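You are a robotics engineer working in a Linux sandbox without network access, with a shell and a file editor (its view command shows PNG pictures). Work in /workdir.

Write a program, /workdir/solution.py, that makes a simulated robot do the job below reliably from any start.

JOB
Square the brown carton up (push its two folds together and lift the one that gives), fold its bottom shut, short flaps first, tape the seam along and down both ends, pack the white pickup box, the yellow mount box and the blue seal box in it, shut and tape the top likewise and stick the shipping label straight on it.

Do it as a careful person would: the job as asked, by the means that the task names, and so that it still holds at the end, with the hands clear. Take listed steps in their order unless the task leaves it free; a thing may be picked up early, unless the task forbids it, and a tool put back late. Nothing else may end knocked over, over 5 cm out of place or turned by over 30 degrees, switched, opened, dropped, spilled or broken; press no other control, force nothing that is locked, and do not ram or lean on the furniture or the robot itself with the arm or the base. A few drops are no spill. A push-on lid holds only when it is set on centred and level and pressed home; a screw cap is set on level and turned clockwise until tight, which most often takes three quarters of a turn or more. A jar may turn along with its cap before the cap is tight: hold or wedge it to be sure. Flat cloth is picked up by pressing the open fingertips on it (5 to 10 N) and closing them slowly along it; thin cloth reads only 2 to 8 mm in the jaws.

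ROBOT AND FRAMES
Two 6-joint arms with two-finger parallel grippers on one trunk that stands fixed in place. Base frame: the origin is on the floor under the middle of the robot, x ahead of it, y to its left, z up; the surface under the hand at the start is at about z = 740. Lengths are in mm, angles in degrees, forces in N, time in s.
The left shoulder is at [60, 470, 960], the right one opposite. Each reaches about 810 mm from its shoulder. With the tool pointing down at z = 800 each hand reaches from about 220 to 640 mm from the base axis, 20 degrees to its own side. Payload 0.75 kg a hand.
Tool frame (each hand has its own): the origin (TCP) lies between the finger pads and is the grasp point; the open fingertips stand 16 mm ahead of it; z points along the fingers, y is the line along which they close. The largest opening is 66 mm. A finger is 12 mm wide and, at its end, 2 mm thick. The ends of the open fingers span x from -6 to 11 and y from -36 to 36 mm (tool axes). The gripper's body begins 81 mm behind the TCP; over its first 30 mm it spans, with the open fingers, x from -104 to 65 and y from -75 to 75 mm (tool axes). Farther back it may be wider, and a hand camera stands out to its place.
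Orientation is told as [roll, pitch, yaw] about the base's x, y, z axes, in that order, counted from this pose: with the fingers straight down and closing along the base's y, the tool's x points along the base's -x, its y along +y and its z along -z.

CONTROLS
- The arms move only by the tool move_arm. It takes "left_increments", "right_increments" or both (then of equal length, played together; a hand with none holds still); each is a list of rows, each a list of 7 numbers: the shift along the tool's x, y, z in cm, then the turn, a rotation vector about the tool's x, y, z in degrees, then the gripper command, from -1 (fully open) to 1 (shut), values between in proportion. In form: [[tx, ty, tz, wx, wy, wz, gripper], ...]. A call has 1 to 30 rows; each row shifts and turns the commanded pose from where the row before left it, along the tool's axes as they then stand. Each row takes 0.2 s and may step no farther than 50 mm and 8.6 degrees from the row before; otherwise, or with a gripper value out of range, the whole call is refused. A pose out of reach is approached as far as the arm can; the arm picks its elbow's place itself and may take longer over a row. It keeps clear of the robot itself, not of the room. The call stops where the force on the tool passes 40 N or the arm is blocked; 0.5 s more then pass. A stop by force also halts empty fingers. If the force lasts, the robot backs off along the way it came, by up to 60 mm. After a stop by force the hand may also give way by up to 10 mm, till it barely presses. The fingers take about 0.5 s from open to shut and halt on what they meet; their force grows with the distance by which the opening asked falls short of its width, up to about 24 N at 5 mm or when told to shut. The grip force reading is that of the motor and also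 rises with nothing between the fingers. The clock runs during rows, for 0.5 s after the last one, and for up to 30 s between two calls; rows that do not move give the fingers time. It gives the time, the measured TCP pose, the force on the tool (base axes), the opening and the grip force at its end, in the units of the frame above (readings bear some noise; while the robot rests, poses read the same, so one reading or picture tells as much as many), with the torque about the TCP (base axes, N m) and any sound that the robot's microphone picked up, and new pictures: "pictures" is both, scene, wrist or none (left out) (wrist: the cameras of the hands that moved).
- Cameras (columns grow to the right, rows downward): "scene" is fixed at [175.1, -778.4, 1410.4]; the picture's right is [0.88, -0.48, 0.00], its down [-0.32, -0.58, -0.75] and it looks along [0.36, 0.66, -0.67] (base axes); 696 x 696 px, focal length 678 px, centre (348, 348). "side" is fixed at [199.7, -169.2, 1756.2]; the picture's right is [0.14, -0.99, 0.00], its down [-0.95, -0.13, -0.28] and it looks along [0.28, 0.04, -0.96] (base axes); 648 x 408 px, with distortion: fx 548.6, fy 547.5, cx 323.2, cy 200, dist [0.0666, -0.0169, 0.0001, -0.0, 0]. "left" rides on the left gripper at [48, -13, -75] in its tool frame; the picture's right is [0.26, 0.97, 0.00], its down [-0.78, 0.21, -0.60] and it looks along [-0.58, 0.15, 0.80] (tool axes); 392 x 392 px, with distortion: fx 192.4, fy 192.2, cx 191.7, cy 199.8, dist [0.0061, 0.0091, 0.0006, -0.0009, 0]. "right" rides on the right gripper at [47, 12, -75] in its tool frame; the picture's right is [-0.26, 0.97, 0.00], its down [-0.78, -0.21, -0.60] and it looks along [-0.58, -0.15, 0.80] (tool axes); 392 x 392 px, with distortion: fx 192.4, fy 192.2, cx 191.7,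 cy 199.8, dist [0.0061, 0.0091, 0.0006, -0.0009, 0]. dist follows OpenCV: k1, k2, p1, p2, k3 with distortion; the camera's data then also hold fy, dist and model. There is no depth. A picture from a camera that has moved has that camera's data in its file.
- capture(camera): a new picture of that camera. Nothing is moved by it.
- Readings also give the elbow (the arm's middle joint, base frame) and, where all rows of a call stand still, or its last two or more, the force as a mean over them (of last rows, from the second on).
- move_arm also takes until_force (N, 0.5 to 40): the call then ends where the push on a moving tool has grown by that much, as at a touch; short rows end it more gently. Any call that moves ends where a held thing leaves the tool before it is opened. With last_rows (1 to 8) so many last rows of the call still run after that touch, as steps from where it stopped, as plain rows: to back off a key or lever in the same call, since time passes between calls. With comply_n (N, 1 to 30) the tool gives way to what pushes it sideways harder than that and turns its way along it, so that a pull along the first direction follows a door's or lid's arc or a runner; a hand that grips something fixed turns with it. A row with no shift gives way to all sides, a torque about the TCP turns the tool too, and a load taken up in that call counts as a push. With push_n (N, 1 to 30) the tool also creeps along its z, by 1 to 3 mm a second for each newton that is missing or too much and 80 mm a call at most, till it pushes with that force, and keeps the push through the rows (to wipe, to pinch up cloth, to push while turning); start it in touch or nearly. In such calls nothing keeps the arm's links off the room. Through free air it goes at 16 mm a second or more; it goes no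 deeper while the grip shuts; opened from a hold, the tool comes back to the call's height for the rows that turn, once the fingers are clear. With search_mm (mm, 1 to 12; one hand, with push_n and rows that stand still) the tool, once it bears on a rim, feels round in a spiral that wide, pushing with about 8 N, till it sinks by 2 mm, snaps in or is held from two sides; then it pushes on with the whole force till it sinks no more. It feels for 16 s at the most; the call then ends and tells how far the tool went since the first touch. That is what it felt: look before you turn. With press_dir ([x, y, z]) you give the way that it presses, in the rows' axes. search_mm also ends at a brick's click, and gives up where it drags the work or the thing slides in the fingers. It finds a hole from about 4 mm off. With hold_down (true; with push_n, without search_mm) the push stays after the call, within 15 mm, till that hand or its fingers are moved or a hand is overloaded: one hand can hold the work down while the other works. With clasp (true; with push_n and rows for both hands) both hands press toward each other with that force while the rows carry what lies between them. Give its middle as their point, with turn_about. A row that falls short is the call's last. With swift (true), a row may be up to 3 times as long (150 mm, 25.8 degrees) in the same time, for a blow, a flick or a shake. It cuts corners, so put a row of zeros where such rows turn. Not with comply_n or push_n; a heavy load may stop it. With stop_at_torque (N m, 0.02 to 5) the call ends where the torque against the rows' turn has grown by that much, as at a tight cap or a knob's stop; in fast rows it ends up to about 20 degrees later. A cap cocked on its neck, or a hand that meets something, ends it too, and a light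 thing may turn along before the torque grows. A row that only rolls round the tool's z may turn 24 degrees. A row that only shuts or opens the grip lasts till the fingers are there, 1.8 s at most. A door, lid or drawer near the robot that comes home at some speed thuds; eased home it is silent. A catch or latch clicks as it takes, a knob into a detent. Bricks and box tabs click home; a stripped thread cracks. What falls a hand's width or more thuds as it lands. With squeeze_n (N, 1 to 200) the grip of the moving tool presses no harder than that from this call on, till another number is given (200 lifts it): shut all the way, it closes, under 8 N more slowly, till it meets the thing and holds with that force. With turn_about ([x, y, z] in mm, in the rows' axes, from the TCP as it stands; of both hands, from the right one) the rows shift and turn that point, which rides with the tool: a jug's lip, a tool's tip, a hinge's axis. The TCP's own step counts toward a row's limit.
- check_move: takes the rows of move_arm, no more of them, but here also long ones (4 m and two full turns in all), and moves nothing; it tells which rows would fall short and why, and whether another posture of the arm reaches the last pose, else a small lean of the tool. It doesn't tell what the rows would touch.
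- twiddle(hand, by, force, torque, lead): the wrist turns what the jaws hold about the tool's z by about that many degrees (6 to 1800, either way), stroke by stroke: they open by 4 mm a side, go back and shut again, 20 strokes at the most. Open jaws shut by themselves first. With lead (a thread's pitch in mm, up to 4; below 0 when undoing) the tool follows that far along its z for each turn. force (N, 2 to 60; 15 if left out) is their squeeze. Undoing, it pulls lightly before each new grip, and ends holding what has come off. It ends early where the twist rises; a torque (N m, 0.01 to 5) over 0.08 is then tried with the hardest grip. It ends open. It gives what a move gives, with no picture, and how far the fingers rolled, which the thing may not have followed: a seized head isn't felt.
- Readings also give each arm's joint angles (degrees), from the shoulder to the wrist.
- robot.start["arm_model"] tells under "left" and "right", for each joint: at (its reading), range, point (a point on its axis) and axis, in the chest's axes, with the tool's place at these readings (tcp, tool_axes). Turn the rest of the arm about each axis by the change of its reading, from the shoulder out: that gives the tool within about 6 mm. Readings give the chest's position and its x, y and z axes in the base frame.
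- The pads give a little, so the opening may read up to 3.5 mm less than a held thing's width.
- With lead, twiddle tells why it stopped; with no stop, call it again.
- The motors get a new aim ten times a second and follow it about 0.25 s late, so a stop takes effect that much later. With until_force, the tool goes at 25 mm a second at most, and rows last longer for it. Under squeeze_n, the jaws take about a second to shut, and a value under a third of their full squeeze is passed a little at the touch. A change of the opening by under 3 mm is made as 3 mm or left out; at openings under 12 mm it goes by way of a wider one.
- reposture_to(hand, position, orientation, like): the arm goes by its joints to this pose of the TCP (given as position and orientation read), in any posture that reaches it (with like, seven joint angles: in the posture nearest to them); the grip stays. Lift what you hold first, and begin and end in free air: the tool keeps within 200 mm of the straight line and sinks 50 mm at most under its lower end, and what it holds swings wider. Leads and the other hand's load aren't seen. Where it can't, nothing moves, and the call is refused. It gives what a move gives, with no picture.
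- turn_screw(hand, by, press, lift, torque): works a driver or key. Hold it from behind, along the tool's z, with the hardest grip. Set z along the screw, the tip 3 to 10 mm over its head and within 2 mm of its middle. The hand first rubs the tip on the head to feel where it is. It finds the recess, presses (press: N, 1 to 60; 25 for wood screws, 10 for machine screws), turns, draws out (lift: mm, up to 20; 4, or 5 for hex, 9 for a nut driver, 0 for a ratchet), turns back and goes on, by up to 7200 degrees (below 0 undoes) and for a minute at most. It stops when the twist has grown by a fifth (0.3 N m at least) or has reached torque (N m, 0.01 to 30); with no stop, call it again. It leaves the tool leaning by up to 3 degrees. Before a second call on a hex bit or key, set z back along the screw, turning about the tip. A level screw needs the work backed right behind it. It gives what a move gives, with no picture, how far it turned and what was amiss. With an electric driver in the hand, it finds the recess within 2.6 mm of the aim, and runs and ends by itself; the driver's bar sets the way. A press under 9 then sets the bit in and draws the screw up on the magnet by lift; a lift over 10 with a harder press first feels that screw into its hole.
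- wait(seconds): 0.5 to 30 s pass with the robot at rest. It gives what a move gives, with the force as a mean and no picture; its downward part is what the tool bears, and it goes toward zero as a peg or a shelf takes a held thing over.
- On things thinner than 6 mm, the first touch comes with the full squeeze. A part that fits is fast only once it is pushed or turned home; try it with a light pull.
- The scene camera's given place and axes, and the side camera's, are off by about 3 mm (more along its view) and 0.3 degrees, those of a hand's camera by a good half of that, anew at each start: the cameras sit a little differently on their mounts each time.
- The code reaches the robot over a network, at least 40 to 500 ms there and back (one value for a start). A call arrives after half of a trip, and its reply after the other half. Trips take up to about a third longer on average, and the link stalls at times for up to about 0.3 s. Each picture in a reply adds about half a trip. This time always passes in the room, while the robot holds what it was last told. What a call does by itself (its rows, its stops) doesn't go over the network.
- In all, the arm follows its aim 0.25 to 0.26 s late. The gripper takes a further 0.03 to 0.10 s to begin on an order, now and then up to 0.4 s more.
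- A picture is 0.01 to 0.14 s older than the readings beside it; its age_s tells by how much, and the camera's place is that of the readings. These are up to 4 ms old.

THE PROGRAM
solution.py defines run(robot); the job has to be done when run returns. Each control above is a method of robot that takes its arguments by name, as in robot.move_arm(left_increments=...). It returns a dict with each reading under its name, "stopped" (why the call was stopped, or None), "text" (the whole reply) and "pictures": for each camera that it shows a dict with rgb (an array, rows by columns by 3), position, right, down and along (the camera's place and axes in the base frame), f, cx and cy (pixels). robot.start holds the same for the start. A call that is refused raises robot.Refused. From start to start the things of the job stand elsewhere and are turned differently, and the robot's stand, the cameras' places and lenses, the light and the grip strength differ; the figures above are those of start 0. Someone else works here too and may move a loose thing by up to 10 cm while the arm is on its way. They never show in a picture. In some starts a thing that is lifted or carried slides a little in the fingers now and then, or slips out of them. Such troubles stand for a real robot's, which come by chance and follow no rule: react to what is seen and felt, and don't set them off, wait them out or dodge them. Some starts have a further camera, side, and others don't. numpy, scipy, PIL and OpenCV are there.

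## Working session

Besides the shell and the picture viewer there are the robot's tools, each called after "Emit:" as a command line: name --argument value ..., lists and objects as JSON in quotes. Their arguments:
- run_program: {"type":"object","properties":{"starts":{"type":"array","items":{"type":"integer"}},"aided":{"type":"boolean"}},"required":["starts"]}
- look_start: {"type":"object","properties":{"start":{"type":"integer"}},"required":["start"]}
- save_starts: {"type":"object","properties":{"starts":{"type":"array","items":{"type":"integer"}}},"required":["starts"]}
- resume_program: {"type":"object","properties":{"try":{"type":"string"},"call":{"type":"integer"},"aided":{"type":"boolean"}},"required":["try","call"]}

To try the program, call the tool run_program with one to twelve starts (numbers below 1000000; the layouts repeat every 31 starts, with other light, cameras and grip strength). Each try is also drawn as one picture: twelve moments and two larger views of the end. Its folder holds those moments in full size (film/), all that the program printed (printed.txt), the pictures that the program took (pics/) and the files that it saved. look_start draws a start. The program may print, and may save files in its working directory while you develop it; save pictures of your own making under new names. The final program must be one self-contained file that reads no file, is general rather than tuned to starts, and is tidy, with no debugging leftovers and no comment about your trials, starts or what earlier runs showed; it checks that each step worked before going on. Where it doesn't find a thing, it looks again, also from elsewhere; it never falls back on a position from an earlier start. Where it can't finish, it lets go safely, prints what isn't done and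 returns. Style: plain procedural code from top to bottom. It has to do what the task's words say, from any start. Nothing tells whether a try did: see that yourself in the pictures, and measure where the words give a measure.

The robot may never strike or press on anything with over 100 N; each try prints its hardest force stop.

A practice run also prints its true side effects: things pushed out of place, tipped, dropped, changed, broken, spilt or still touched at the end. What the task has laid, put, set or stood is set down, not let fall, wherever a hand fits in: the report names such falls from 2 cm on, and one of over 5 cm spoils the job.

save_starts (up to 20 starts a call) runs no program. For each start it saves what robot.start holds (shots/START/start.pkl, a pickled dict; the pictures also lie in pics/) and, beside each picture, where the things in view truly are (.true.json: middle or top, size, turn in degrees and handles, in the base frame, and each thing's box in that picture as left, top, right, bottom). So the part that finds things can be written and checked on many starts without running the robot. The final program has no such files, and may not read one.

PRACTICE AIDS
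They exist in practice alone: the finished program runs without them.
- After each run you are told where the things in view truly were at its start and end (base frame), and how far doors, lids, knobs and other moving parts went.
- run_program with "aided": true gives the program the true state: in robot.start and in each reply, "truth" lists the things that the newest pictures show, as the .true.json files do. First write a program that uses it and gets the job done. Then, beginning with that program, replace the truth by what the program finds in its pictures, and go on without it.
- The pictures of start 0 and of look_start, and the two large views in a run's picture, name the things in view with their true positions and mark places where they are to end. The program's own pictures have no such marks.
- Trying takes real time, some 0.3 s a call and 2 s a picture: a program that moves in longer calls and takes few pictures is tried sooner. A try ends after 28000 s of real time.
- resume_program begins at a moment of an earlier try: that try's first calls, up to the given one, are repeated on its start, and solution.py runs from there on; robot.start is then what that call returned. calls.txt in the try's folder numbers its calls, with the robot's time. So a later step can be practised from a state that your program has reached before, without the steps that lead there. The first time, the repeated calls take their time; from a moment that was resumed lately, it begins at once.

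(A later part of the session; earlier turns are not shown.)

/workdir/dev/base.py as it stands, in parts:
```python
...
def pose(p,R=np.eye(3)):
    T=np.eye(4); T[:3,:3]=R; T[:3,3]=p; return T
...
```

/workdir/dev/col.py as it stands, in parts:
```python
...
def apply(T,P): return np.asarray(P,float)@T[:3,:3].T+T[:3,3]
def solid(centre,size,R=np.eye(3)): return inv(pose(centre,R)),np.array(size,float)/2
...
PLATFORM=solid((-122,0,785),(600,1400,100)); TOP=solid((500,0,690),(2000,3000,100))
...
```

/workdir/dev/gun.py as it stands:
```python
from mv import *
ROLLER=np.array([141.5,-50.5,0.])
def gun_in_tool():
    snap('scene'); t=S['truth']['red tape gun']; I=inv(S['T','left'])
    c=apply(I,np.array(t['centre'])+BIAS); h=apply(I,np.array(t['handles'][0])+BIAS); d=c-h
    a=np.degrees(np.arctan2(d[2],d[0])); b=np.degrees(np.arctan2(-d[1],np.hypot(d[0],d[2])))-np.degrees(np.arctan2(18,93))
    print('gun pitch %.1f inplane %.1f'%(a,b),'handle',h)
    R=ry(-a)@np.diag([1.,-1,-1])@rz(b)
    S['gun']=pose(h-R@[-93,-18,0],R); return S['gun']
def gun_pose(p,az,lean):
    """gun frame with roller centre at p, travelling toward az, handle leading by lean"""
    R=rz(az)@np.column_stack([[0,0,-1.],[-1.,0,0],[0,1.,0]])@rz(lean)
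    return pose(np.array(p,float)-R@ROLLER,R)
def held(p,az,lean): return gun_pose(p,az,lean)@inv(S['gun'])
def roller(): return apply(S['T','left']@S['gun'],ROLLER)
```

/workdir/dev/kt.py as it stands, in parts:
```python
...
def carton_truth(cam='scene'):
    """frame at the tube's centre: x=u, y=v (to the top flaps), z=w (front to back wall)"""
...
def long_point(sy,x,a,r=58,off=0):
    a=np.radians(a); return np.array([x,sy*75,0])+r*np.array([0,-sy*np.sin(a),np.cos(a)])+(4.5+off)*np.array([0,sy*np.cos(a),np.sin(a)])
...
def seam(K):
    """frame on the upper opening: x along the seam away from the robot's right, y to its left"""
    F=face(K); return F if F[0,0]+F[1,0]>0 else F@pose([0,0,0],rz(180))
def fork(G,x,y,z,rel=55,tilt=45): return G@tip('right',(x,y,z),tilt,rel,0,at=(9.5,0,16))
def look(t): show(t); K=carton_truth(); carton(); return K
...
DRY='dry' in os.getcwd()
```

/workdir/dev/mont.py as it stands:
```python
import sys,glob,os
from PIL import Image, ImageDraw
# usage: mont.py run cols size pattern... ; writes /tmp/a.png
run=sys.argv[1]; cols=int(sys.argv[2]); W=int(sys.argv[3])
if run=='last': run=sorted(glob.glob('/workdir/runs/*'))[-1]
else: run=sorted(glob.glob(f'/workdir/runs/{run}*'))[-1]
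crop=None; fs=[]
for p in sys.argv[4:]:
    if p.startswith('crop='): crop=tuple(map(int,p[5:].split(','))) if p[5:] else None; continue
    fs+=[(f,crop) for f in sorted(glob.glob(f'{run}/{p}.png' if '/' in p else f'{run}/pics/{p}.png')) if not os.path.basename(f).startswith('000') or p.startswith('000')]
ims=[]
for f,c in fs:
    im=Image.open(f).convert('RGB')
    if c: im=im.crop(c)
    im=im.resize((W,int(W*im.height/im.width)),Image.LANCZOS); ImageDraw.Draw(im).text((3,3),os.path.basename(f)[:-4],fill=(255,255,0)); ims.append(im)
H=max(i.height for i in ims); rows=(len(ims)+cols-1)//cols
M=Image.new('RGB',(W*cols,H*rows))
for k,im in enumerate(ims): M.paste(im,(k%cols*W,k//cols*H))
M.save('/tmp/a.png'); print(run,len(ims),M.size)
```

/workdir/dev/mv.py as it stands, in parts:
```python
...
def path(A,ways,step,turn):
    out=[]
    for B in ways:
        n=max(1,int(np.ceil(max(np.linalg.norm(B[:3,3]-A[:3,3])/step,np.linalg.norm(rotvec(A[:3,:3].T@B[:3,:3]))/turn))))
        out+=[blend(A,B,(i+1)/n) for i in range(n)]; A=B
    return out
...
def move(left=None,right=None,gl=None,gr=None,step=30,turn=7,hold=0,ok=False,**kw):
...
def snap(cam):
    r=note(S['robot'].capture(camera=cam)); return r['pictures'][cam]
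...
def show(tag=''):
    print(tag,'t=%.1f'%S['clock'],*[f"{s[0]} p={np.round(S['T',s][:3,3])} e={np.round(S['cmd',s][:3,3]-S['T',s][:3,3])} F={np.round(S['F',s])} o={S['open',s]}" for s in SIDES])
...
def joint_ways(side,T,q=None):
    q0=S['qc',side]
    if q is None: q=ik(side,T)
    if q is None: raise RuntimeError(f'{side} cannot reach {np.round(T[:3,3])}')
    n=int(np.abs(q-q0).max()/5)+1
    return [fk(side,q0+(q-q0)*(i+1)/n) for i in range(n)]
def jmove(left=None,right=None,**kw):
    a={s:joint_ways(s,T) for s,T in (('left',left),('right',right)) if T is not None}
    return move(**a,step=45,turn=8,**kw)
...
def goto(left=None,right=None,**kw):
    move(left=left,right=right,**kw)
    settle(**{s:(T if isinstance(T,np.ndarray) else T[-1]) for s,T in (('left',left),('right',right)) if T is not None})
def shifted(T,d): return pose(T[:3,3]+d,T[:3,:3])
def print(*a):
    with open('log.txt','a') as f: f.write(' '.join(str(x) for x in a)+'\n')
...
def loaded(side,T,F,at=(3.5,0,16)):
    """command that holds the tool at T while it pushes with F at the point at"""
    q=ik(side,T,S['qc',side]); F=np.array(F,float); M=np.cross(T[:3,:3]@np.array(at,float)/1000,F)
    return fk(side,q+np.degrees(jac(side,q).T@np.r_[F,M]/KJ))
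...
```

```bash
cd /workdir; cat dev/l; dev/l | cut -c1-250; python3 dev/mont.py last 3 420 crop=200,150,600,500 '*scene'
```

```text
#!/bin/bash
d=$(ls -d /workdir/runs/* | tail -1); echo $d; cut -c1-${1:-200} $d/log.txt | tail -${2:-60}
/workdir/runs/048_start10
K [365.    4.9 866.3] u [-0.0, -1.0, 0.0] v [0.0, -0.0, -1.0] res 0.6 theta 87.7
turned t=193.4 l p=[303.  21. 973.] e=[1. 2. 5.] F=[  6. -12.   5.] o=2.7 r p=[ 330. -330. 1048.] e=[-0.  0.  2.] F=[4. 2. 0.] o=65.9
K [387.  -10.  866.9] u [-0.71, -0.7, 0.0] v [0.01, -0.01, -1.0] res 0.5 theta 87.7
 carton [337.0, 44.0, 866.0] -136.0 90 bB=27.1 fB=-3.3 lB=79.7 rB=87.9 fT=0.7 lW=87.7 rW=87.7 back [441.0, -70.0, 867.0]
near t=199.6 l p=[302.  22. 973.] e=[1. 2. 5.] F=[ 2. -8.  2.] o=2.7 r p=[486. -41. 992.] e=[ 0. -1.  6.] F=[-1.  1. -1.] o=65.9
K [386.7  -9.8 867. ] u [-0.71, -0.7, 0.0] v [0.01, -0.01, -1.0] res 0.5 theta 87.7
 carton [337.0, 44.0, 866.0] -136.0 90 bB=27.0 fB=-3.3 lB=79.7 rB=87.9 fT=0.7 lW=87.7 rW=87.7 back [440.0, -70.0, 868.0]
half t=201.8 l p=[302.  22. 973.] e=[1. 2. 5.] F=[ 4. -6.  3.] o=2.7 r p=[465. -18. 964.] e=[-19.  13.  -3.] F=[13.  5.  6.] o=65.4
K [386.1  -8.8 866.3] u [-0.71, -0.7, -0.0] v [0.0, 0.0, -1.0] res 0.6 theta 87.4
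 carton [336.0, 45.0, 866.0] -135.0 90 bB=55.5 fB=-3.3 lB=85.7 rB=88.8 fT=2.2 lT=1.3 lW=87.4 rW=87.4 back [440.0, -69.0, 866.0]
down t=203.9 l p=[302.  22. 973.] e=[1. 1. 5.] F=[ 3. -6.  1.] o=2.7 r p=[459. -11. 936.] e=[ -9.  -1. -25.] F=[ 7.  4. 18.] o=65.7
K [386.2  -8.5 866.3] u [-0.71, -0.7, -0.0] v [0.0, 0.0, -1.0] res 0.6 theta 87.4
 carton [336.0, 45.0, 866.0] -135.0 90 bB=90.0 fB=-3.3 lB=89.7 rB=89.7 fT=2.3 lT=1.3 lW=87.4 rW=87.4 back [440.0, -69.0, 866.0]
near t=212.1 l p=[296.  48. 974.] e=[ 1. -1.  1.] F=[-2.  3.  0.] o=0.0 r p=[459. -11. 936.] e=[ -9.  -1. -25.] F=[-0. -3. 14.] o=65.7
K [386.2  -8.5 866.3] u [-0.71, -0.7, -0.0] v [0.0, 0.0, -1.0] res 0.6 theta 87.4
 carton [336.0, 45.0, 866.0] -135.0 90 bB=90.0 fB=-1.1 lB=89.7 rB=89.7 fT=2.3 lT=1.3 lW=87.4 rW=87.4 back [440.0, -69.0, 866.0]
half t=214.4 l p=[322.  13. 960.] e=[11.  1.  2.] F=[-10.  13.   5.] o=0.0 r p=[475. -27. 935.] e=[-25.  15. -23.] F=[ 2. -6. 16.] o=65.7
K [401.5 -25.  865.5] u [-0.69, -0.72, -0.0] v [-0.01, 0.01, -1.0] res 0.5 theta 87.4
 carton [350.0, 27.0, 866.0] -134.0 91 bB=90.3 fB=14.3 lB=90.0 rB=90.0 bT=13.4 fT=-0.7 lT=1.3 lW=87.4 rW=87.4 back [457.0, -84.0, 865.0]
down t=216.6 l p=[328.  -4. 923.] e=[ 13.   9. -13.] F=[-11.  11.  14.] o=0.0 r p=[487. -39. 933.] e=[-37.  26. -22.] F=[ 5. -7. 15.] o=65.0
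K [415.3 -41.5 864.3] u [-0.59, -0.81, -0.0] v [-0.02, 0.02, -1.0] res 0.6 theta 87.4
 carton [357.0, 3.0, 866.0] -126.0 91 bB=90.3 fB=1.5 lB=90.0 rB=90.0 bT=18.6 fT=-3.8 lT=1.3 lW=87.4 rW=87.4 back [477.0, -93.0, 862.0]
over t=219.5 l p=[329.  -5. 923.] e=[ 11.  10. -13.] F=[-8.  6. 10.] o=0.0 r p=[466. -13. 935.] e=[-17.  12.   5.] F=[19. 11.  2.] o=65.9
K [417.2 -42.3 864.4] u [-0.59, -0.81, -0.0] v [-0.02, 0.01, -1.0] res 0.5 theta 87.4
 carton [359.0, 2.0, 866.0] -126.0 91 bB=87.7 fB=1.5 lB=89.6 rB=89.6 bT=18.4 fT=-4.9 lT=1.3 lW=87.4 rW=87.4 back [479.0, -93.0, 863.0]
held t=222.3 l p=[317.   0. 970.] e=[ 0. -1. 14.] F=[ 1. -2. -6.] o=0.0 r p=[461.  -9. 934.] e=[-13.   1. -28.] F=[-2. -5. 16.] o=65.8
K [412.6 -38.2 865.7] u [-0.59, -0.81, 0.0] v [-0.01, 0.0, -1.0] res 0.5 theta 87.4
 carton [354.0, 6.0, 867.0] -126.0 91 bB=90.3 fB=1.5 lB=90.0 rB=90.0 bT=14.3 fT=-0.8 lT=1.3 lW=87.4 rW=87.4 back [475.0, -89.0, 865.0]
gun t=240.6 l p=[ 460.  340. 1076.] e=[-3.  1. 16.] F=[ 4. -2. -9.] o=21.7 r p=[459.  -9. 934.] e=[-11.   0. -28.] F=[ 1. -2. 17.] o=65.8
K [411.  -37.6 865.6] u [-0.59, -0.81, 0.0] v [-0.01, 0.01, -1.0] res 0.6 theta 87.5
 carton [353.0, 7.0, 867.0] -126.0 91 bB=90.3 fB=1.5 lB=90.0 rB=90.0 bT=13.4 lT=1.3 lW=87.5 rW=87.5 back [473.0, -89.0, 865.0]
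/workdir/runs/048_start10 12 (1260, 1468)
```

View /tmp/a.png

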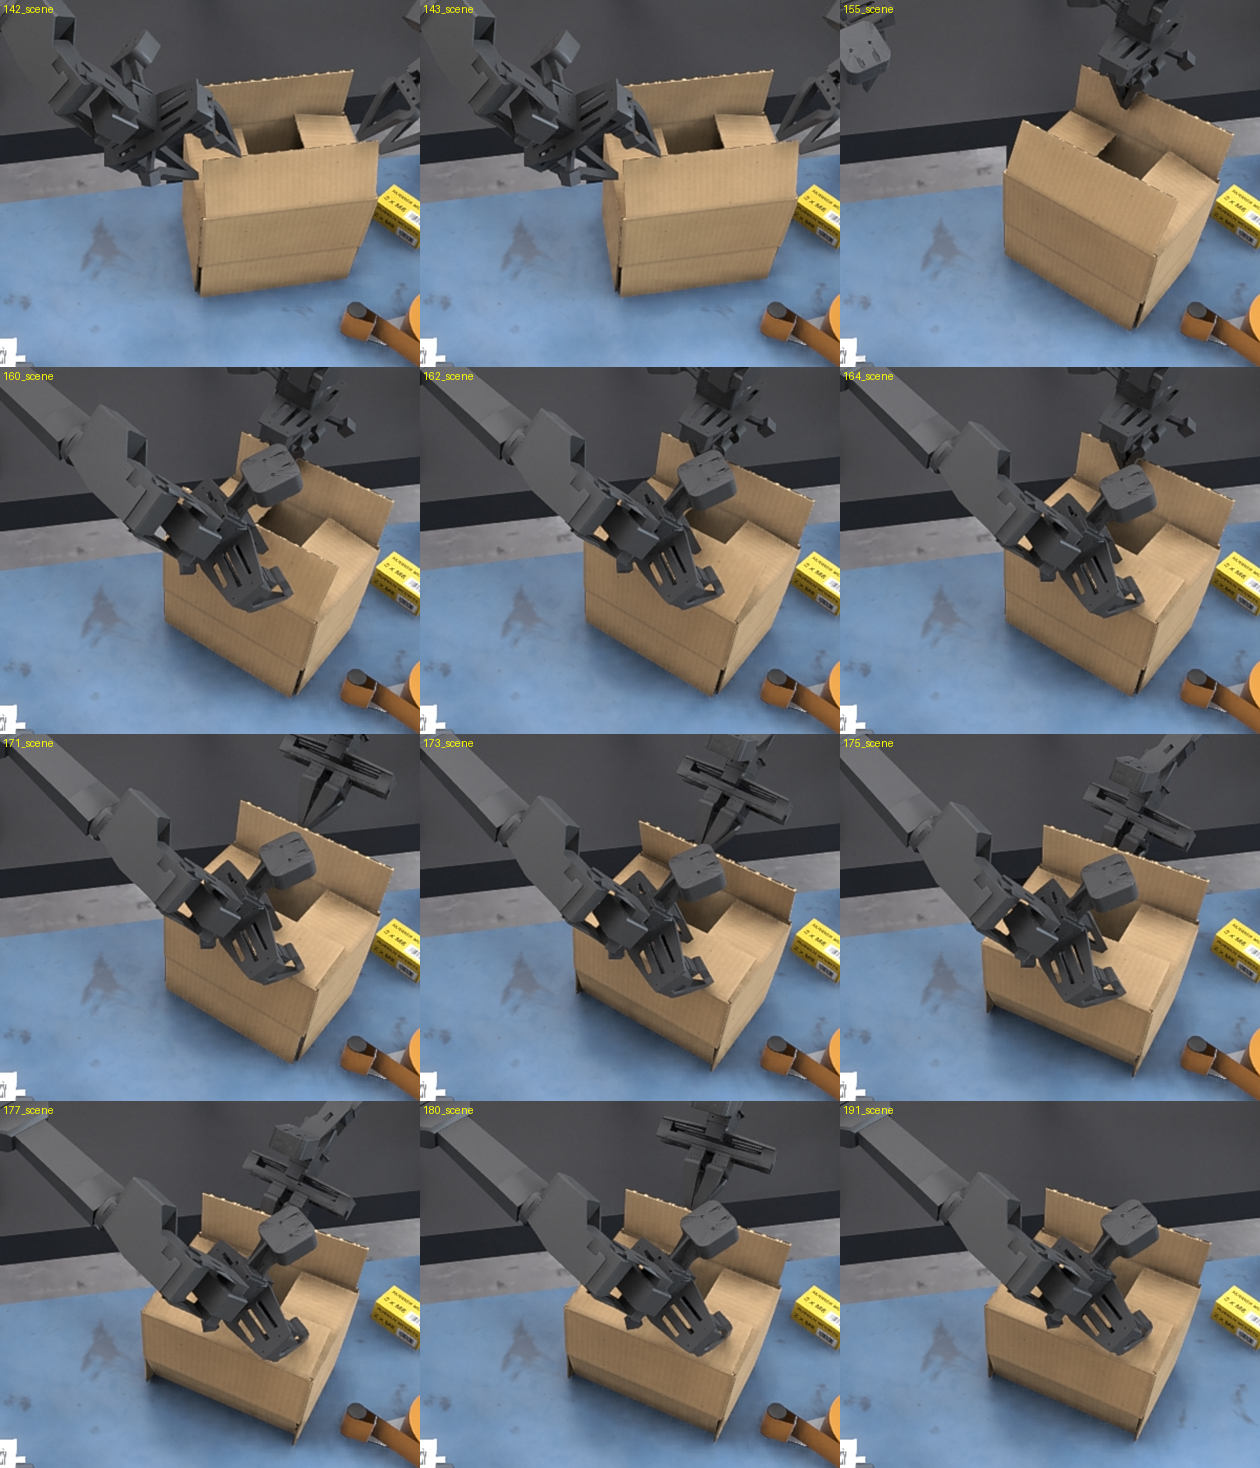

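```bash
cd /workdir; cat runs/048_start10/calls.txt | sed -n '120,135p' | cut -c1-150; grep -n "t=2" runs/048_start10/log.txt | cut -c1-30
```

```text
120 198.1 s move_arm
121 198.8 s move_arm
122 199.6 s move_arm
123 199.6 s capture
124 201.8 s move_arm
125 201.9 s capture
126 203.9 s move_arm
127 203.9 s capture
128 205.3 s move_arm
129 206.3 s move_arm
130 209.6 s move_arm
131 210.6 s move_arm
132 211.4 s move_arm
133 212.1 s move_arm
134 212.2 s capture
135 214.4 s move_arm
8:half t=201.8 l p=[302.  22. 
11:down t=203.9 l p=[302.  22.
14:near t=212.1 l p=[296.  48.
17:half t=214.4 l p=[322.  13.
20:down t=216.6 l p=[328.  -4.
23:over t=219.5 l p=[329.  -5.
26:held t=222.3 l p=[317.   0.
29:gun t=240.6 l p=[ 460.  340
```

```bash
cd /workdir; cat > solution.py <<'E'
import sys; sys.path.insert(0,'/workdir/dev')
from kt import *
S['resume']='048'
@guard
def run(robot):
    H=pose([386,-8.5,916.8],rz(45)); K=carton_truth() if not DRY else None; G=seam(K) if not DRY else H
    def R(Ny,Nz):
        r=long_point(-1,25,90,55); return loaded('right',fork(G,r[0]+27,r[1]-19,r[2]),G[:3,:3]@[0,Ny,-Nz])
    def L(a,off=0,N=0,r=64): return loaded('left',G@tip('left',long_point(1,-15,a,r,off),52,-90,0),G[:3,:3]@[0,-N*np.cos(np.radians(a)),-N*np.sin(np.radians(a))])
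    goto(left=L(0,8),right=R(0,17))
    for a in (15,30,45,60):
        move(left=L(a,0,6),right=R(6*np.cos(np.radians(a)),17),step=7,turn=3); look('a%d'%a)
    move(left=[L(75,0,6,58),L(90,0,12,52)],right=R(0,13),step=8,turn=3); K=look('down'); G=seam(K) if not DRY else H
    move(right=[fork(G,55,-39,8),fork(G,55,0,8)],step=8); look('over')
    move(right=loaded('right',fork(G,55,0,3.5),[0,0,-14]),step=8)
    move(left=G@tip('left',(-25,90,60),52,-90,0)); look('held')
    Gn=pose(np.array([549.,230,769])+BIAS,rz(-78)); T=Gn@pose([-52,-20,-7.],np.diag([1.,-1,-1]))
    move(left=shifted(S['cmd','left'],[0,80,40]),gl=-1); jmove(left=shifted(T,[0,0,200])); goto(left=shifted(T,[0,0,50])); goto(left=T,step=12)
    move(gl=1,hold=3); move(left=shifted(T,[0,0,60]),step=10)
    move(left=shifted(T,[-60,60,330]),step=20); look('gun')
    if not DRY: gun_in_tool()
E
python3 dev/dry.py 048 212.1
```

```text
DRY ok 39 s
```

Emit:
resume_program --try "048_start10" --call 133 --aided true

```text
start 10: the program ran to its end; ended at 215 s after 4 calls; force stops 1, the hardest at 40 N; side effects: pack carton back bottom is still touched; picture: runs/049_start10/film.png
truly, at the start (base frame, mm): white pickup box middle [309.0, -508.0, 757.0], turned -71.0 degrees; brown carton inside top [344.0, -109.0, 818.0], turned -87.0 degrees; yellow mount box middle [366.0, 218.0, 760.0], turned 34.0 degrees; blue seal box middle [341.0, 96.0, 755.0], turned -35.0 degrees; shipping label middle [568.0, -398.0, 815.0], turned -95.0 degrees; brown carton left bottom flap middle [302.0, -76.0, 748.0], turned to 0.0 degrees (shut 90.0, open 0.0); brown carton left wall middle [387.0, -72.0, 748.0], turned to 2.0 degrees (shut 90.0, open 0.0); brown carton front bottom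 flap middle [300.0, -111.0, 742.0], turned to 0.0 degrees (shut 90.0, open 0.0); brown carton left top flap middle [471.0, -67.0, 748.0], turned to 0.0 degrees (shut 90.0, open 0.0); brown carton front top flap middle [477.0, -102.0, 742.0], turned to 0.0 degrees (shut 90.0, open 0.0); brown carton back wall middle [396.0, -256.0, 751.0], turned to 178.0 degrees (shut 90.0, open 0.0); brown carton back bottom flap middle [307.0, -261.0, 751.0], turned to 0.0 degrees (shut 90.0, open 0.0); brown carton back top flap middle [484.0, -252.0, 751.0], turned to 0.0 degrees (shut 90.0, open 0.0); label feeder middle [594.0, -400.0, 777.0], turned -95.0 degrees; red tape gun middle [549.0, 230.0, 769.0], turned -78.0 degrees
truly, at the end (base frame, mm): brown carton middle [336.0, 46.0, 866.0], turned -135.0 degrees; white pickup box middle [309.0, -508.0, 757.0], turned -71.0 degrees; brown carton inside top [390.0, -9.0, 911.0], turned -135.0 degrees; yellow mount box middle [366.0, 218.0, 760.0], turned 34.0 degrees; blue seal box middle [297.0, 326.0, 755.0], turned -35.0 degrees; shipping label middle [568.0, -398.0, 815.0], turned -95.0 degrees; brown carton front bottom flap middle [335.0, 47.0, 955.0], turned to -1.1 degrees (shut 90.0, open 0.0); brown carton back bottom flap middle [412.0, -40.0, 917.0], turned to 89.8 degrees (shut 90.0, open 0.0); brown carton left bottom flap middle [439.0, 42.0, 913.0], turned to 89.7 degrees (shut 90.0, open 0.0); brown carton back wall middle [439.0, -68.0, 866.0], turned to 92.5 degrees (shut 90.0, open 0.0); brown carton left wall middle [467.0, 68.0, 866.0], turned to 87.5 degrees (shut 90.0, open 0.0); brown carton right bottom flap middle [336.0, -64.0, 913.0], turned to 89.7 degrees (shut 90.0, open 0.0); brown carton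 back top flap middle [440.0, -68.0, 778.0], turned to -1.1 degrees (shut 90.0, open 0.0); brown carton left top flap middle [466.0, 67.0, 782.0], turned to 1.3 degrees (shut 90.0, open 0.0); brown carton right wall middle [308.0, -89.0, 866.0], turned to 87.5 degrees (shut 90.0, open 0.0); brown carton front top flap middle [337.0, 45.0, 778.0], turned to 2.9 degrees (shut 90.0, open 0.0)
truly, parts that move: brown carton left bottom flap turns from 90 (shut) to 0 (open) degrees: 0 at the start, 0 to 89.8 on the way, 89.7 at the end; brown carton left wall turns from 90 (shut) to 0 (open) degrees: 2 at the start, 2 to 87.7 on the way, 87.5 at the end; brown carton front bottom flap turns from 90 (shut) to 0 (open) degrees: 0 at the start, -3.3 to 0.2 on the way, -1.1 at the end; brown carton left top flap turns from 90 (shut) to 0 (open) degrees: 0 at the start, 0 to 1.3 on the way, 1.3 at the end; brown carton front top flap turns from 90 (shut) to 0 (open) degrees: 0 at the start, 0 to 2.9 on the way, 2.9 at the end; brown carton back wall turns from 90 (shut) to 0 (open) degrees: 178 at the start, 92.3 to 178 on the way, 92.5 at the end; brown carton back bottom flap turns from 90 (shut) to 0 (open) degrees: 0 at the start, 0 to 90.1 on the way, 89.8 at the end; brown carton back top flap turns from 90 (shut) to 0 (open) degrees: 0 at the start, -1.1 to 0 on the way, -1.1 at the end
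```

```bash
cd /workdir; dev/l 250 | grep -v '^K'
```

```text
/workdir/runs/049_start10
STOP stopped in row 2 (right hand): the force on the tool passed its limit at 40 N (the readings are from after the
halt t=214.4 l p=[305.  54. 990.] e=[0. 0. 0.] F=[-1.  2. -2.] o=0.0 r p=[458. -10. 937.] e=[0. 0. 0.] F=[1. 2. 2.] o=65.7
```

```bash
cd /workdir; sed -i 's/goto(left=L(0,8),right=R(0,17))/move(right=R(0,17)); goto(left=L(0,8))/' solution.py; python3 dev/dry.py 048 212.1
```

```text
DRY ok 40 s
```

Emit:
resume_program --try "048_start10" --call 133 --aided true

```text
start 10: the program ran to its end; ended at 248 s after 31 calls; force stops 0; side effects: pack carton back bottom is still touched; pack carton front bottom is still touched; pack gun is still touched; picture: runs/050_start10/film.png
truly, at the start (base frame, mm): white pickup box middle [309.0, -508.0, 757.0], turned -71.0 degrees; brown carton inside top [344.0, -109.0, 818.0], turned -87.0 degrees; yellow mount box middle [366.0, 218.0, 760.0], turned 34.0 degrees; blue seal box middle [341.0, 96.0, 755.0], turned -35.0 degrees; shipping label middle [568.0, -398.0, 815.0], turned -95.0 degrees; brown carton left bottom flap middle [302.0, -76.0, 748.0], turned to 0.0 degrees (shut 90.0, open 0.0); brown carton left wall middle [387.0, -72.0, 748.0], turned to 2.0 degrees (shut 90.0, open 0.0); brown carton front bottom flap middle [300.0, -111.0, 742.0], turned to 0.0 degrees (shut 90.0, open 0.0); brown carton left top flap middle [471.0, -67.0, 748.0], turned to 0.0 degrees (shut 90.0, open 0.0); brown carton front top flap middle [477.0, -102.0, 742.0], turned to 0.0 degrees (shut 90.0, open 0.0); brown carton back wall middle [396.0, -256.0, 751.0], turned to 178.0 degrees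 (shut 90.0, open 0.0); brown carton back bottom flap middle [307.0, -261.0, 751.0], turned to 0.0 degrees (shut 90.0, open 0.0); brown carton back top flap middle [484.0, -252.0, 751.0], turned to 0.0 degrees (shut 90.0, open 0.0); label feeder middle [594.0, -400.0, 777.0], turned -95.0 degrees; red tape gun middle [549.0, 230.0, 769.0], turned -78.0 degrees
truly, at the end (base frame, mm): brown carton middle [329.0, 51.0, 866.0], turned -135.0 degrees; white pickup box middle [309.0, -508.0, 757.0], turned -71.0 degrees; brown carton inside top [383.0, -3.0, 911.0], turned -135.0 degrees; yellow mount box middle [366.0, 218.0, 760.0], turned 34.0 degrees; blue seal box middle [297.0, 326.0, 755.0], turned -35.0 degrees; shipping label middle [568.0, -398.0, 815.0], turned -95.0 degrees; brown carton left bottom flap middle [432.0, 48.0, 913.0], turned to 90.0 degrees (shut 90.0, open 0.0); brown carton back bottom flap middle [406.0, -35.0, 917.0], turned to 90.3 degrees (shut 90.0, open 0.0); red tape gun middle [496.0, 289.0, 1069.0], turned -79.0 degrees; brown carton front bottom flap middle [356.0, 24.0, 916.0], turned to 90.3 degrees (shut 90.0, open 0.0); brown carton left wall middle [460.0, 73.0, 866.0], turned to 87.4 degrees (shut 90.0, open 0.0); brown carton back wall middle [433.0, -62.0, 866.0], turned to 92.6 degrees (shut 90.0, open 0.0); brown carton right bottom flap middle [330.0, -59.0, 913.0], turned to 90.0 degrees (shut 90.0, open 0.0); brown carton left top flap middle [460.0, 73.0, 781.0], turned to 1.3 degrees (shut 90.0, open 0.0); brown carton back top flap middle [435.0, -63.0, 778.0], turned to -2.0 degrees (shut 90.0, open 0.0); brown carton right wall middle [302.0, -85.0, 866.0], turned to 87.4 degrees (shut 90.0, open 0.0)
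truly, parts that move: brown carton left bottom flap turns from 90 (shut) to 0 (open) degrees: 0 at the start, 0 to 90 on the way, 90 at the end; brown carton left wall turns from 90 (shut) to 0 (open) degrees: 2 at the start, 2 to 87.5 on the way, 87.4 at the end; brown carton front bottom flap turns from 90 (shut) to 0 (open) degrees: 0 at the start, -1.1 to 90.3 on the way, 90.3 at the end; brown carton left top flap turns from 90 (shut) to 0 (open) degrees: 0 at the start, 0 to 1.3 on the way, 1.3 at the end; brown carton front top flap turns from 90 (shut) to 0 (open) degrees: 0 at the start, 0 to 0 on the way, 0 at the end; brown carton back wall turns from 90 (shut) to 0 (open) degrees: 178 at the start, 92.5 to 178 on the way, 92.6 at the end; brown carton back bottom flap turns from 90 (shut) to 0 (open) degrees: 0 at the start, 0 to 90.3 on the way, 90.3 at the end; brown carton back top flap turns from 90 (shut) to 0 (open) degrees: 0 at the start, -2.1 to 0 on the way, -2 at the end
```

```bash
cd /workdir; dev/l 250 | grep -v '^K'
```

```text
/workdir/runs/050_start10
a15 t=216.1 l p=[321.  37. 988.] e=[ 7. -1.  0.] F=[-8. 11.  1.] o=0.0 r p=[458. -11. 936.] e=[-35.  19. -33.] F=[ -5. -14.  19.] o=65.7
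 carton [336.0, 45.0, 866.0] -135.0 90 bB=90.1 fB=14.3 lB=89.8 rB=89.8 bT=-0.9 lT=1.3 lW=87.4 rW=87.4 back [439.0, -68.0, 866.0]
a30 t=217.3 l p=[332.  25. 981.] e=[ 6.  0. -0.] F=[-8. 10.  4.] o=0.0 r p=[458. -11. 936.] e=[-32.  17. -33.] F=[ -4. -11.  18.] o=65.7
 carton [335.0, 45.0, 866.0] -135.0 90 bB=90.1 fB=29.3 lB=89.8 rB=89.8 bT=-1.0 lT=1.3 lW=87.4 rW=87.4 back [439.0, -68.0, 866.0]
a45 t=218.6 l p=[342.  15. 971.] e=[ 5.  0. -2.] F=[-7.  9.  5.] o=0.0 r p=[458. -11. 936.] e=[-28.  13. -33.] F=[ -6. -11.  19.] o=65.7
 carton [335.0, 45.0, 866.0] -135.0 90 bB=90.1 fB=45.9 lB=89.8 rB=89.8 bT=-1.1 lT=1.3 lW=87.4 rW=87.4 back [439.0, -68.0, 866.0]
a60 t=219.8 l p=[349.   8. 958.] e=[ 5. -0. -4.] F=[-6.  9.  6.] o=0.0 r p=[458. -11. 936.] e=[-23.   9. -33.] F=[ 2. -5. 20.] o=65.7
 carton [335.0, 45.0, 866.0] -135.0 90 bB=90.1 fB=63.4 lB=89.8 rB=89.8 bT=-1.0 lT=1.3 lW=87.4 rW=87.4 back [440.0, -68.0, 866.0]
down t=221.9 l p=[353.   5. 934.] e=[ -5.   7. -24.] F=[ 0. -2. 12.] o=0.0 r p=[459. -11. 936.] e=[ -9.   0. -25.] F=[-5. -6. 15.] o=65.7
 carton [336.0, 44.0, 866.0] -135.0 90 bB=90.3 fB=90.3 lB=90.0 rB=90.0 bT=-0.8 lT=1.3 lW=87.4 rW=87.4 back [440.0, -69.0, 866.0]
over t=224.5 l p=[353.   5. 933.] e=[ -5.   6. -24.] F=[-0. -2. 12.] o=0.0 r p=[434.  21. 941.] e=[-8.  5.  2.] F=[9. 5. 3.] o=65.9
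 carton [329.0, 50.0, 866.0] -135.0 90 bB=83.6 fB=90.3 lB=90.0 rB=90.0 bT=-1.8 lT=1.3 lW=87.5 rW=87.5 back [434.0, -62.0, 866.0]
held t=227.5 l p=[299.  44. 982.] e=[-4.  2.  5.] F=[ 4. -8. -3.] o=0.0 r p=[433.  21. 936.] e=[ -9.  -3. -29.] F=[-3. -5. 15.] o=65.9
 carton [329.0, 51.0, 866.0] -135.0 90 bB=90.0 fB=90.3 lB=90.0 rB=90.0 bT=-2.0 lT=1.3 lW=87.5 rW=87.5 back [433.0, -62.0, 866.0]
gun t=248.2 l p=[ 460.  338. 1076.] e=[-3.  2. 16.] F=[ 4. -2. -9.] o=21.7 r p=[433.  21. 936.] e=[ -9.  -3. -29.] F=[ 0. -2. 17.] o=65.9
 carton [329.0, 51.0, 866.0] -135.0 90 bB=90.3 fB=90.3 lB=90.0 rB=90.0 bT=-2.0 lT=1.3 lW=87.4 rW=87.4 back [433.0, -62.0, 866.0]
gun pitch 14.1 inplane -1.1 handle [-39.9  -7.9 -17.8]
```

```bash
cd /workdir; ls runs/050_start10/pics | tail -3; tail -3 runs/050_start10/calls.txt; python3 dev/mont.py last 1 900 "$(ls runs/050_start10/pics | grep png | tail -1 | sed 's/.png//')"
```

```text
205_scene.png
206_scene.json
206_scene.png
162 248.2 s move_arm
163 248.3 s capture
164 248.3 s capture
/workdir/runs/050_start10 1 (900, 900)
```

View /tmp/a.png

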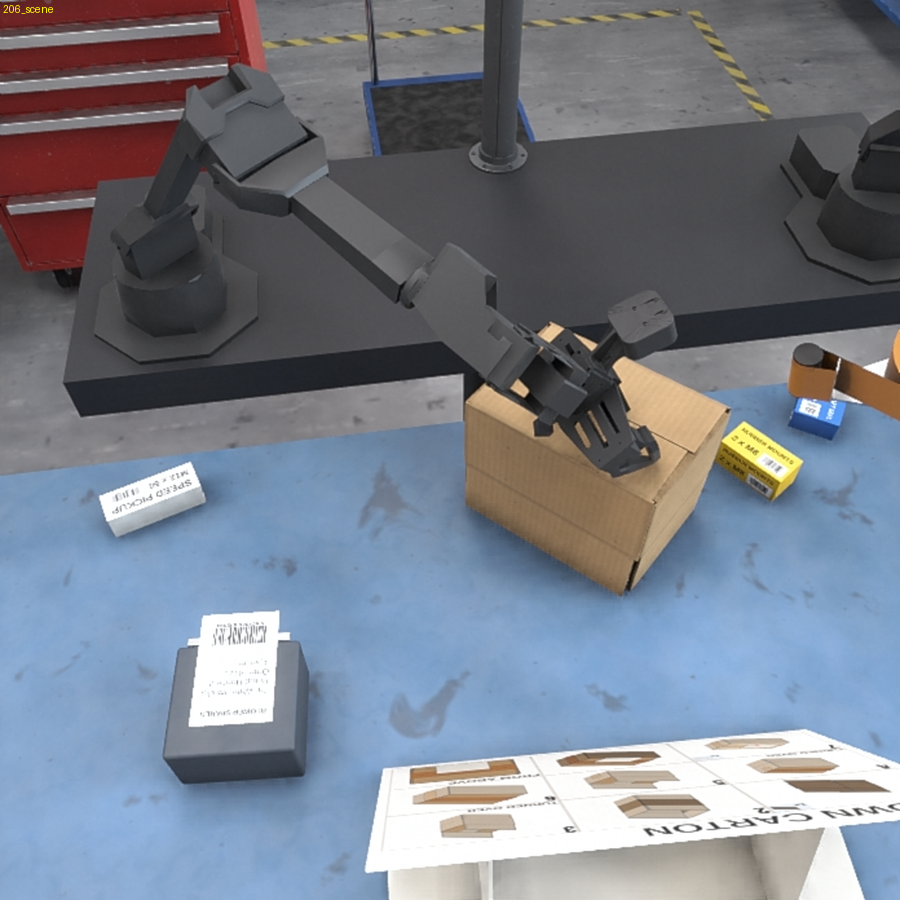

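```bash
cd /workdir; cat > solution.py <<'E'
import sys; sys.path.insert(0,'/workdir/dev')
from kt import *
S['resume']='050'
@guard
def run(robot):
    G=seam(carton_truth()) if not DRY else pose([380,-2,916.8],rz(45)); az=np.degrees(np.arctan2(G[1,0],G[0,0]))
    def gun():
        if not DRY: gun_in_tool(); print('roller',apply(inv(G),roller()))
    S['gun']=pose([0,0,0],ry(-float(os.environ.get('PV',14)))@np.diag([1.,-1,-1]))@pose([52,20,0]); S['solids']=[solid(G[:3,3]-[0,0,88],(228,158,184),G[:3,:3]),PLATFORM]
    def H(p,lean,F=(0,0,0)): return loaded('left',held(apply(G,p),az,lean),G[:3,:3]@np.array(F,float)+[0,0,3],at=apply(S['gun'],ROLLER))
    move(left=joint_ways('left',H((-80,190,50),0)),step=20,turn=5); gun()
    move(left=H((-175,110,40),0),step=20,turn=5)
    move(left=H((-165,0,10),0),step=20,turn=5); gun()
    goto(left=H((-145,0,-42),0),step=15); gun()
    move(left=H((-125.5,0,-42),0,(6,0,0)),step=6); show('wall'); gun(); snap('left')
    move(left=H((-125.5,0,-10),0,(6,0,0)),step=6); show('up'); gun(); snap('left')
    move(left=[H((-113.5-12*np.cos(a),0,3.5+12*np.sin(a)),0,(6*np.cos(a),0,-6*np.sin(a))) for a in np.radians([0,30,60,90])],step=6); show('corner'); gun()
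    move(left=H((-60,0,15.5),0,(0,0,-6)),step=6); look('top'); gun(); snap('left'); snap('right')
E
python3 dev/dry.py 050 -1; PV=38 python3 dev/dry.py 050 -1
```

```text
line [15] platform 187 arms 35 gun -48
line [16] platform 192 arms 31 gun -48
line [17] platform 224 arms 32 gun -24
line [18] platform 234 arms 19 gun -24
DRY ok 25 s
line [15] platform 224 arms 35 gun -49
line [16] platform 229 arms 31 gun -47
line [17] platform 260 arms 31 gun -26
line [18] platform 271 arms 20 gun -24
DRY ok 26 s
```

```bash
cd /workdir; sed -i 's/(6,0,0)/(4,0,0)/g; s/(6\*np.cos(a)/(4*np.cos(a)/' solution.py; python3 dev/dry.py 050 -1 | tail -1
```

```text
DRY ok 25 s
```

Emit:
resume_program --try "050_start10" --call 162 --aided true

```text
start 10: the program ran to its end; ended at 273 s after 24 calls; force stops 0; side effects: pack carton back bottom is still touched; pack carton front bottom is still touched; pack gun is still touched; picture: runs/051_start10/film.png
truly, at the start (base frame, mm): white pickup box middle [309.0, -508.0, 757.0], turned -71.0 degrees; brown carton inside top [344.0, -109.0, 818.0], turned -87.0 degrees; yellow mount box middle [366.0, 218.0, 760.0], turned 34.0 degrees; blue seal box middle [341.0, 96.0, 755.0], turned -35.0 degrees; shipping label middle [568.0, -398.0, 815.0], turned -95.0 degrees; brown carton left bottom flap middle [302.0, -76.0, 748.0], turned to 0.0 degrees (shut 90.0, open 0.0); brown carton left wall middle [387.0, -72.0, 748.0], turned to 2.0 degrees (shut 90.0, open 0.0); brown carton front bottom flap middle [300.0, -111.0, 742.0], turned to 0.0 degrees (shut 90.0, open 0.0); brown carton left top flap middle [471.0, -67.0, 748.0], turned to 0.0 degrees (shut 90.0, open 0.0); brown carton front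 top flap middle [477.0, -102.0, 742.0], turned to 0.0 degrees (shut 90.0, open 0.0); brown carton back wall middle [396.0, -256.0, 751.0], turned to 178.0 degrees (shut 90.0, open 0.0); brown carton back bottom flap middle [307.0, -261.0, 751.0], turned to 0.0 degrees (shut 90.0, open 0.0); brown carton back top flap middle [484.0, -252.0, 751.0], turned to 0.0 degrees (shut 90.0, open 0.0); label feeder middle [594.0, -400.0, 777.0], turned -95.0 degrees; red tape gun middle [549.0, 230.0, 769.0], turned -78.0 degrees
truly, at the end (base frame, mm): brown carton middle [329.0, 51.0, 866.0], turned -135.0 degrees; white pickup box middle [309.0, -508.0, 757.0], turned -71.0 degrees; brown carton inside top [383.0, -3.0, 911.0], turned -135.0 degrees; yellow mount box middle [366.0, 218.0, 760.0], turned 34.0 degrees; blue seal box middle [297.0, 326.0, 755.0], turned -35.0 degrees; shipping label middle [568.0, -398.0, 815.0], turned -95.0 degrees; brown carton left bottom flap middle [432.0, 48.0, 913.0], turned to 90.0 degrees (shut 90.0, open 0.0); brown carton back bottom flap middle [406.0, -35.0, 917.0], turned to 90.3 degrees (shut 90.0, open 0.0); brown carton front bottom flap middle [356.0, 24.0, 916.0], turned to 90.3 degrees (shut 90.0, open 0.0); red tape gun middle [268.0, -107.0, 1048.0], turned -148.0 degrees; brown carton left wall middle [460.0, 73.0, 866.0], turned to 87.4 degrees (shut 90.0, open 0.0); brown carton back wall middle [433.0, -62.0, 866.0], turned to 92.6 degrees (shut 90.0, open 0.0); brown carton right bottom flap middle [330.0, -59.0, 913.0], turned to 90.0 degrees (shut 90.0, open 0.0); brown carton left top flap middle [460.0, 73.0, 781.0], turned to 1.3 degrees (shut 90.0, open 0.0); brown carton back top flap middle [435.0, -63.0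, 778.0], turned to -1.9 degrees (shut 90.0, open 0.0); brown carton right wall middle [302.0, -85.0, 866.0], turned to 87.4 degrees (shut 90.0, open 0.0)
truly, parts that move: brown carton left bottom flap turns from 90 (shut) to 0 (open) degrees: 0 at the start, 0 to 90 on the way, 90 at the end; brown carton left wall turns from 90 (shut) to 0 (open) degrees: 2 at the start, 2 to 87.5 on the way, 87.4 at the end; brown carton front bottom flap turns from 90 (shut) to 0 (open) degrees: 0 at the start, -1.1 to 90.3 on the way, 90.3 at the end; brown carton left top flap turns from 90 (shut) to 0 (open) degrees: 0 at the start, 0 to 1.3 on the way, 1.3 at the end; brown carton front top flap turns from 90 (shut) to 0 (open) degrees: 0 at the start, 0 to 0 on the way, 0 at the end; brown carton back wall turns from 90 (shut) to 0 (open) degrees: 178 at the start, 92.5 to 178 on the way, 92.6 at the end; brown carton back bottom flap turns from 90 (shut) to 0 (open) degrees: 0 at the start, 0 to 90.3 on the way, 90.3 at the end; brown carton back top flap turns from 90 (shut) to 0 (open) degrees: 0 at the start, -2.1 to 0 on the way, -1.9 at the end
```

```bash
cd /workdir; dev/l 250 | grep -v '^K'; python3 dev/mont.py last 3 440 '*left' '*right' crop=250,150,650,550 "$(ls runs/051_start10/pics | grep scene.png | tail -1 | sed 's/.png//')" "$(ls runs/051_start10/pics | grep scene.png | tail -4 | head -1| sed 's/.png//')"
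```

```text
/workdir/runs/051_start10
gun pitch 14.3 inplane -0.1 handle [-41.8   3.4 -18.1]
roller [-69.9 197.4  46.6]
gun pitch 14.1 inplane -0.5 handle [-40.4   2.1 -19.1]
roller [-154.6    4.5    5.6]
gun pitch 14.6 inplane -0.4 handle [-40.5   1.9 -18.5]
roller [-143.5   -3.4  -38.6]
wall t=266.0 l p=[ 267. -126. 1048.] e=[24. 13. 24.] F=[ -2. -20.  -6.] o=21.7 r p=[433.  22. 936.] e=[ -9.  -3. -29.] F=[ 2. -0. 16.] o=65.9
gun pitch 13.9 inplane 0.3 handle [-41.1   2.5 -17.8]
roller [-124.2    4.1  -57.4]
up t=267.9 l p=[ 269. -125. 1072.] e=[22. 12. 32.] F=[ -2.  -7. -11.] o=21.7 r p=[433.  22. 936.] e=[ -9.  -3. -29.] F=[ 0. -0. 16.] o=65.9
gun pitch 15.0 inplane 1.0 handle [-39.9   3.2 -18.2]
roller [-125.2    0.8  -35.1]
corner t=269.9 l p=[ 272. -122. 1091.] e=[ 8.  9. 25.] F=[  0. -18.  -5.] o=21.8 r p=[433.  22. 936.] e=[ -9.  -3. -29.] F=[ 1. -1. 16.] o=65.9
gun pitch 14.4 inplane 1.3 handle [-40.    3.8 -18.1]
roller [-124.2    8.6  -15.5]
top t=272.3 l p=[ 288.  -94. 1095.] e=[29. 19. 22.] F=[ -2. -20.  -5.] o=23.0 r p=[433.  22. 936.] e=[ -9.  -3. -29.] F=[ 2. -1. 16.] o=65.9
 carton [329.0, 51.0, 866.0] -135.0 90 bB=90.3 fB=90.3 lB=90.0 rB=90.0 bT=-1.9 lT=1.3 lW=87.4 rW=87.4 back [433.0, -62.0, 866.0]
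gun pitch 15.1 inplane 5.0 handle [-39.3   6.3 -17.7]
roller [-122.2   13.4  -16.1]
/workdir/runs/051_start10 6 (1320, 880)
```

View /tmp/a.png

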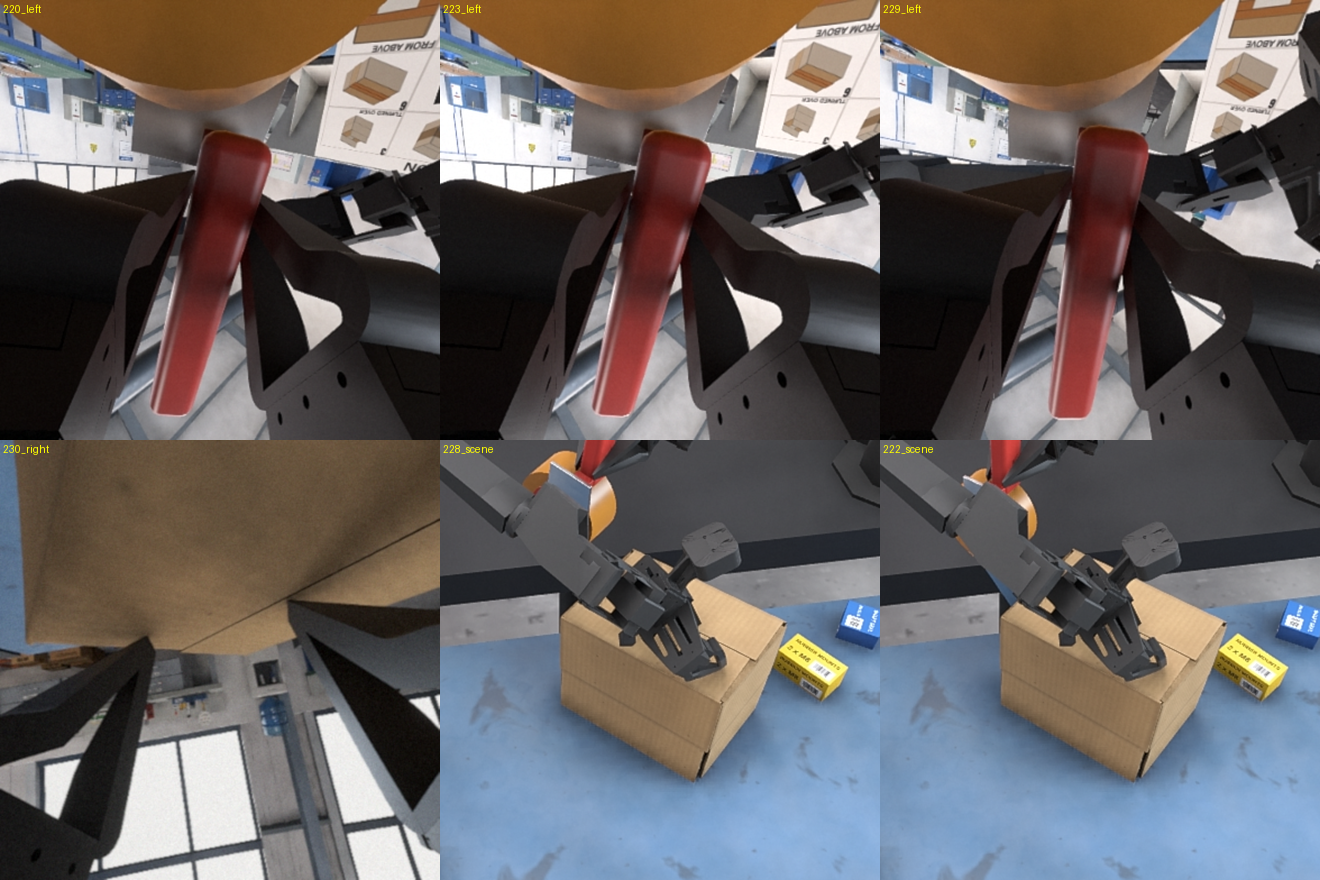

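```bash
cd /workdir; ls runs/051_start10/film; python3 - <<'E'
from PIL import Image
im=Image.open('/workdir/runs/051_start10/film.png'); print(im.size)
w,h=im.size
im.crop((0,int(h*0.55),w,h)).save('/tmp/a.png')
E
```

```text
00_211s.png
01_225s.png
02_238s.png
03_248s.png
04_257s.png
05_261s.png
06_266s.png
07_268s.png
08_270s.png
09_272s.png
10_272s.png
11_273s.png
(1280, 1000)
```

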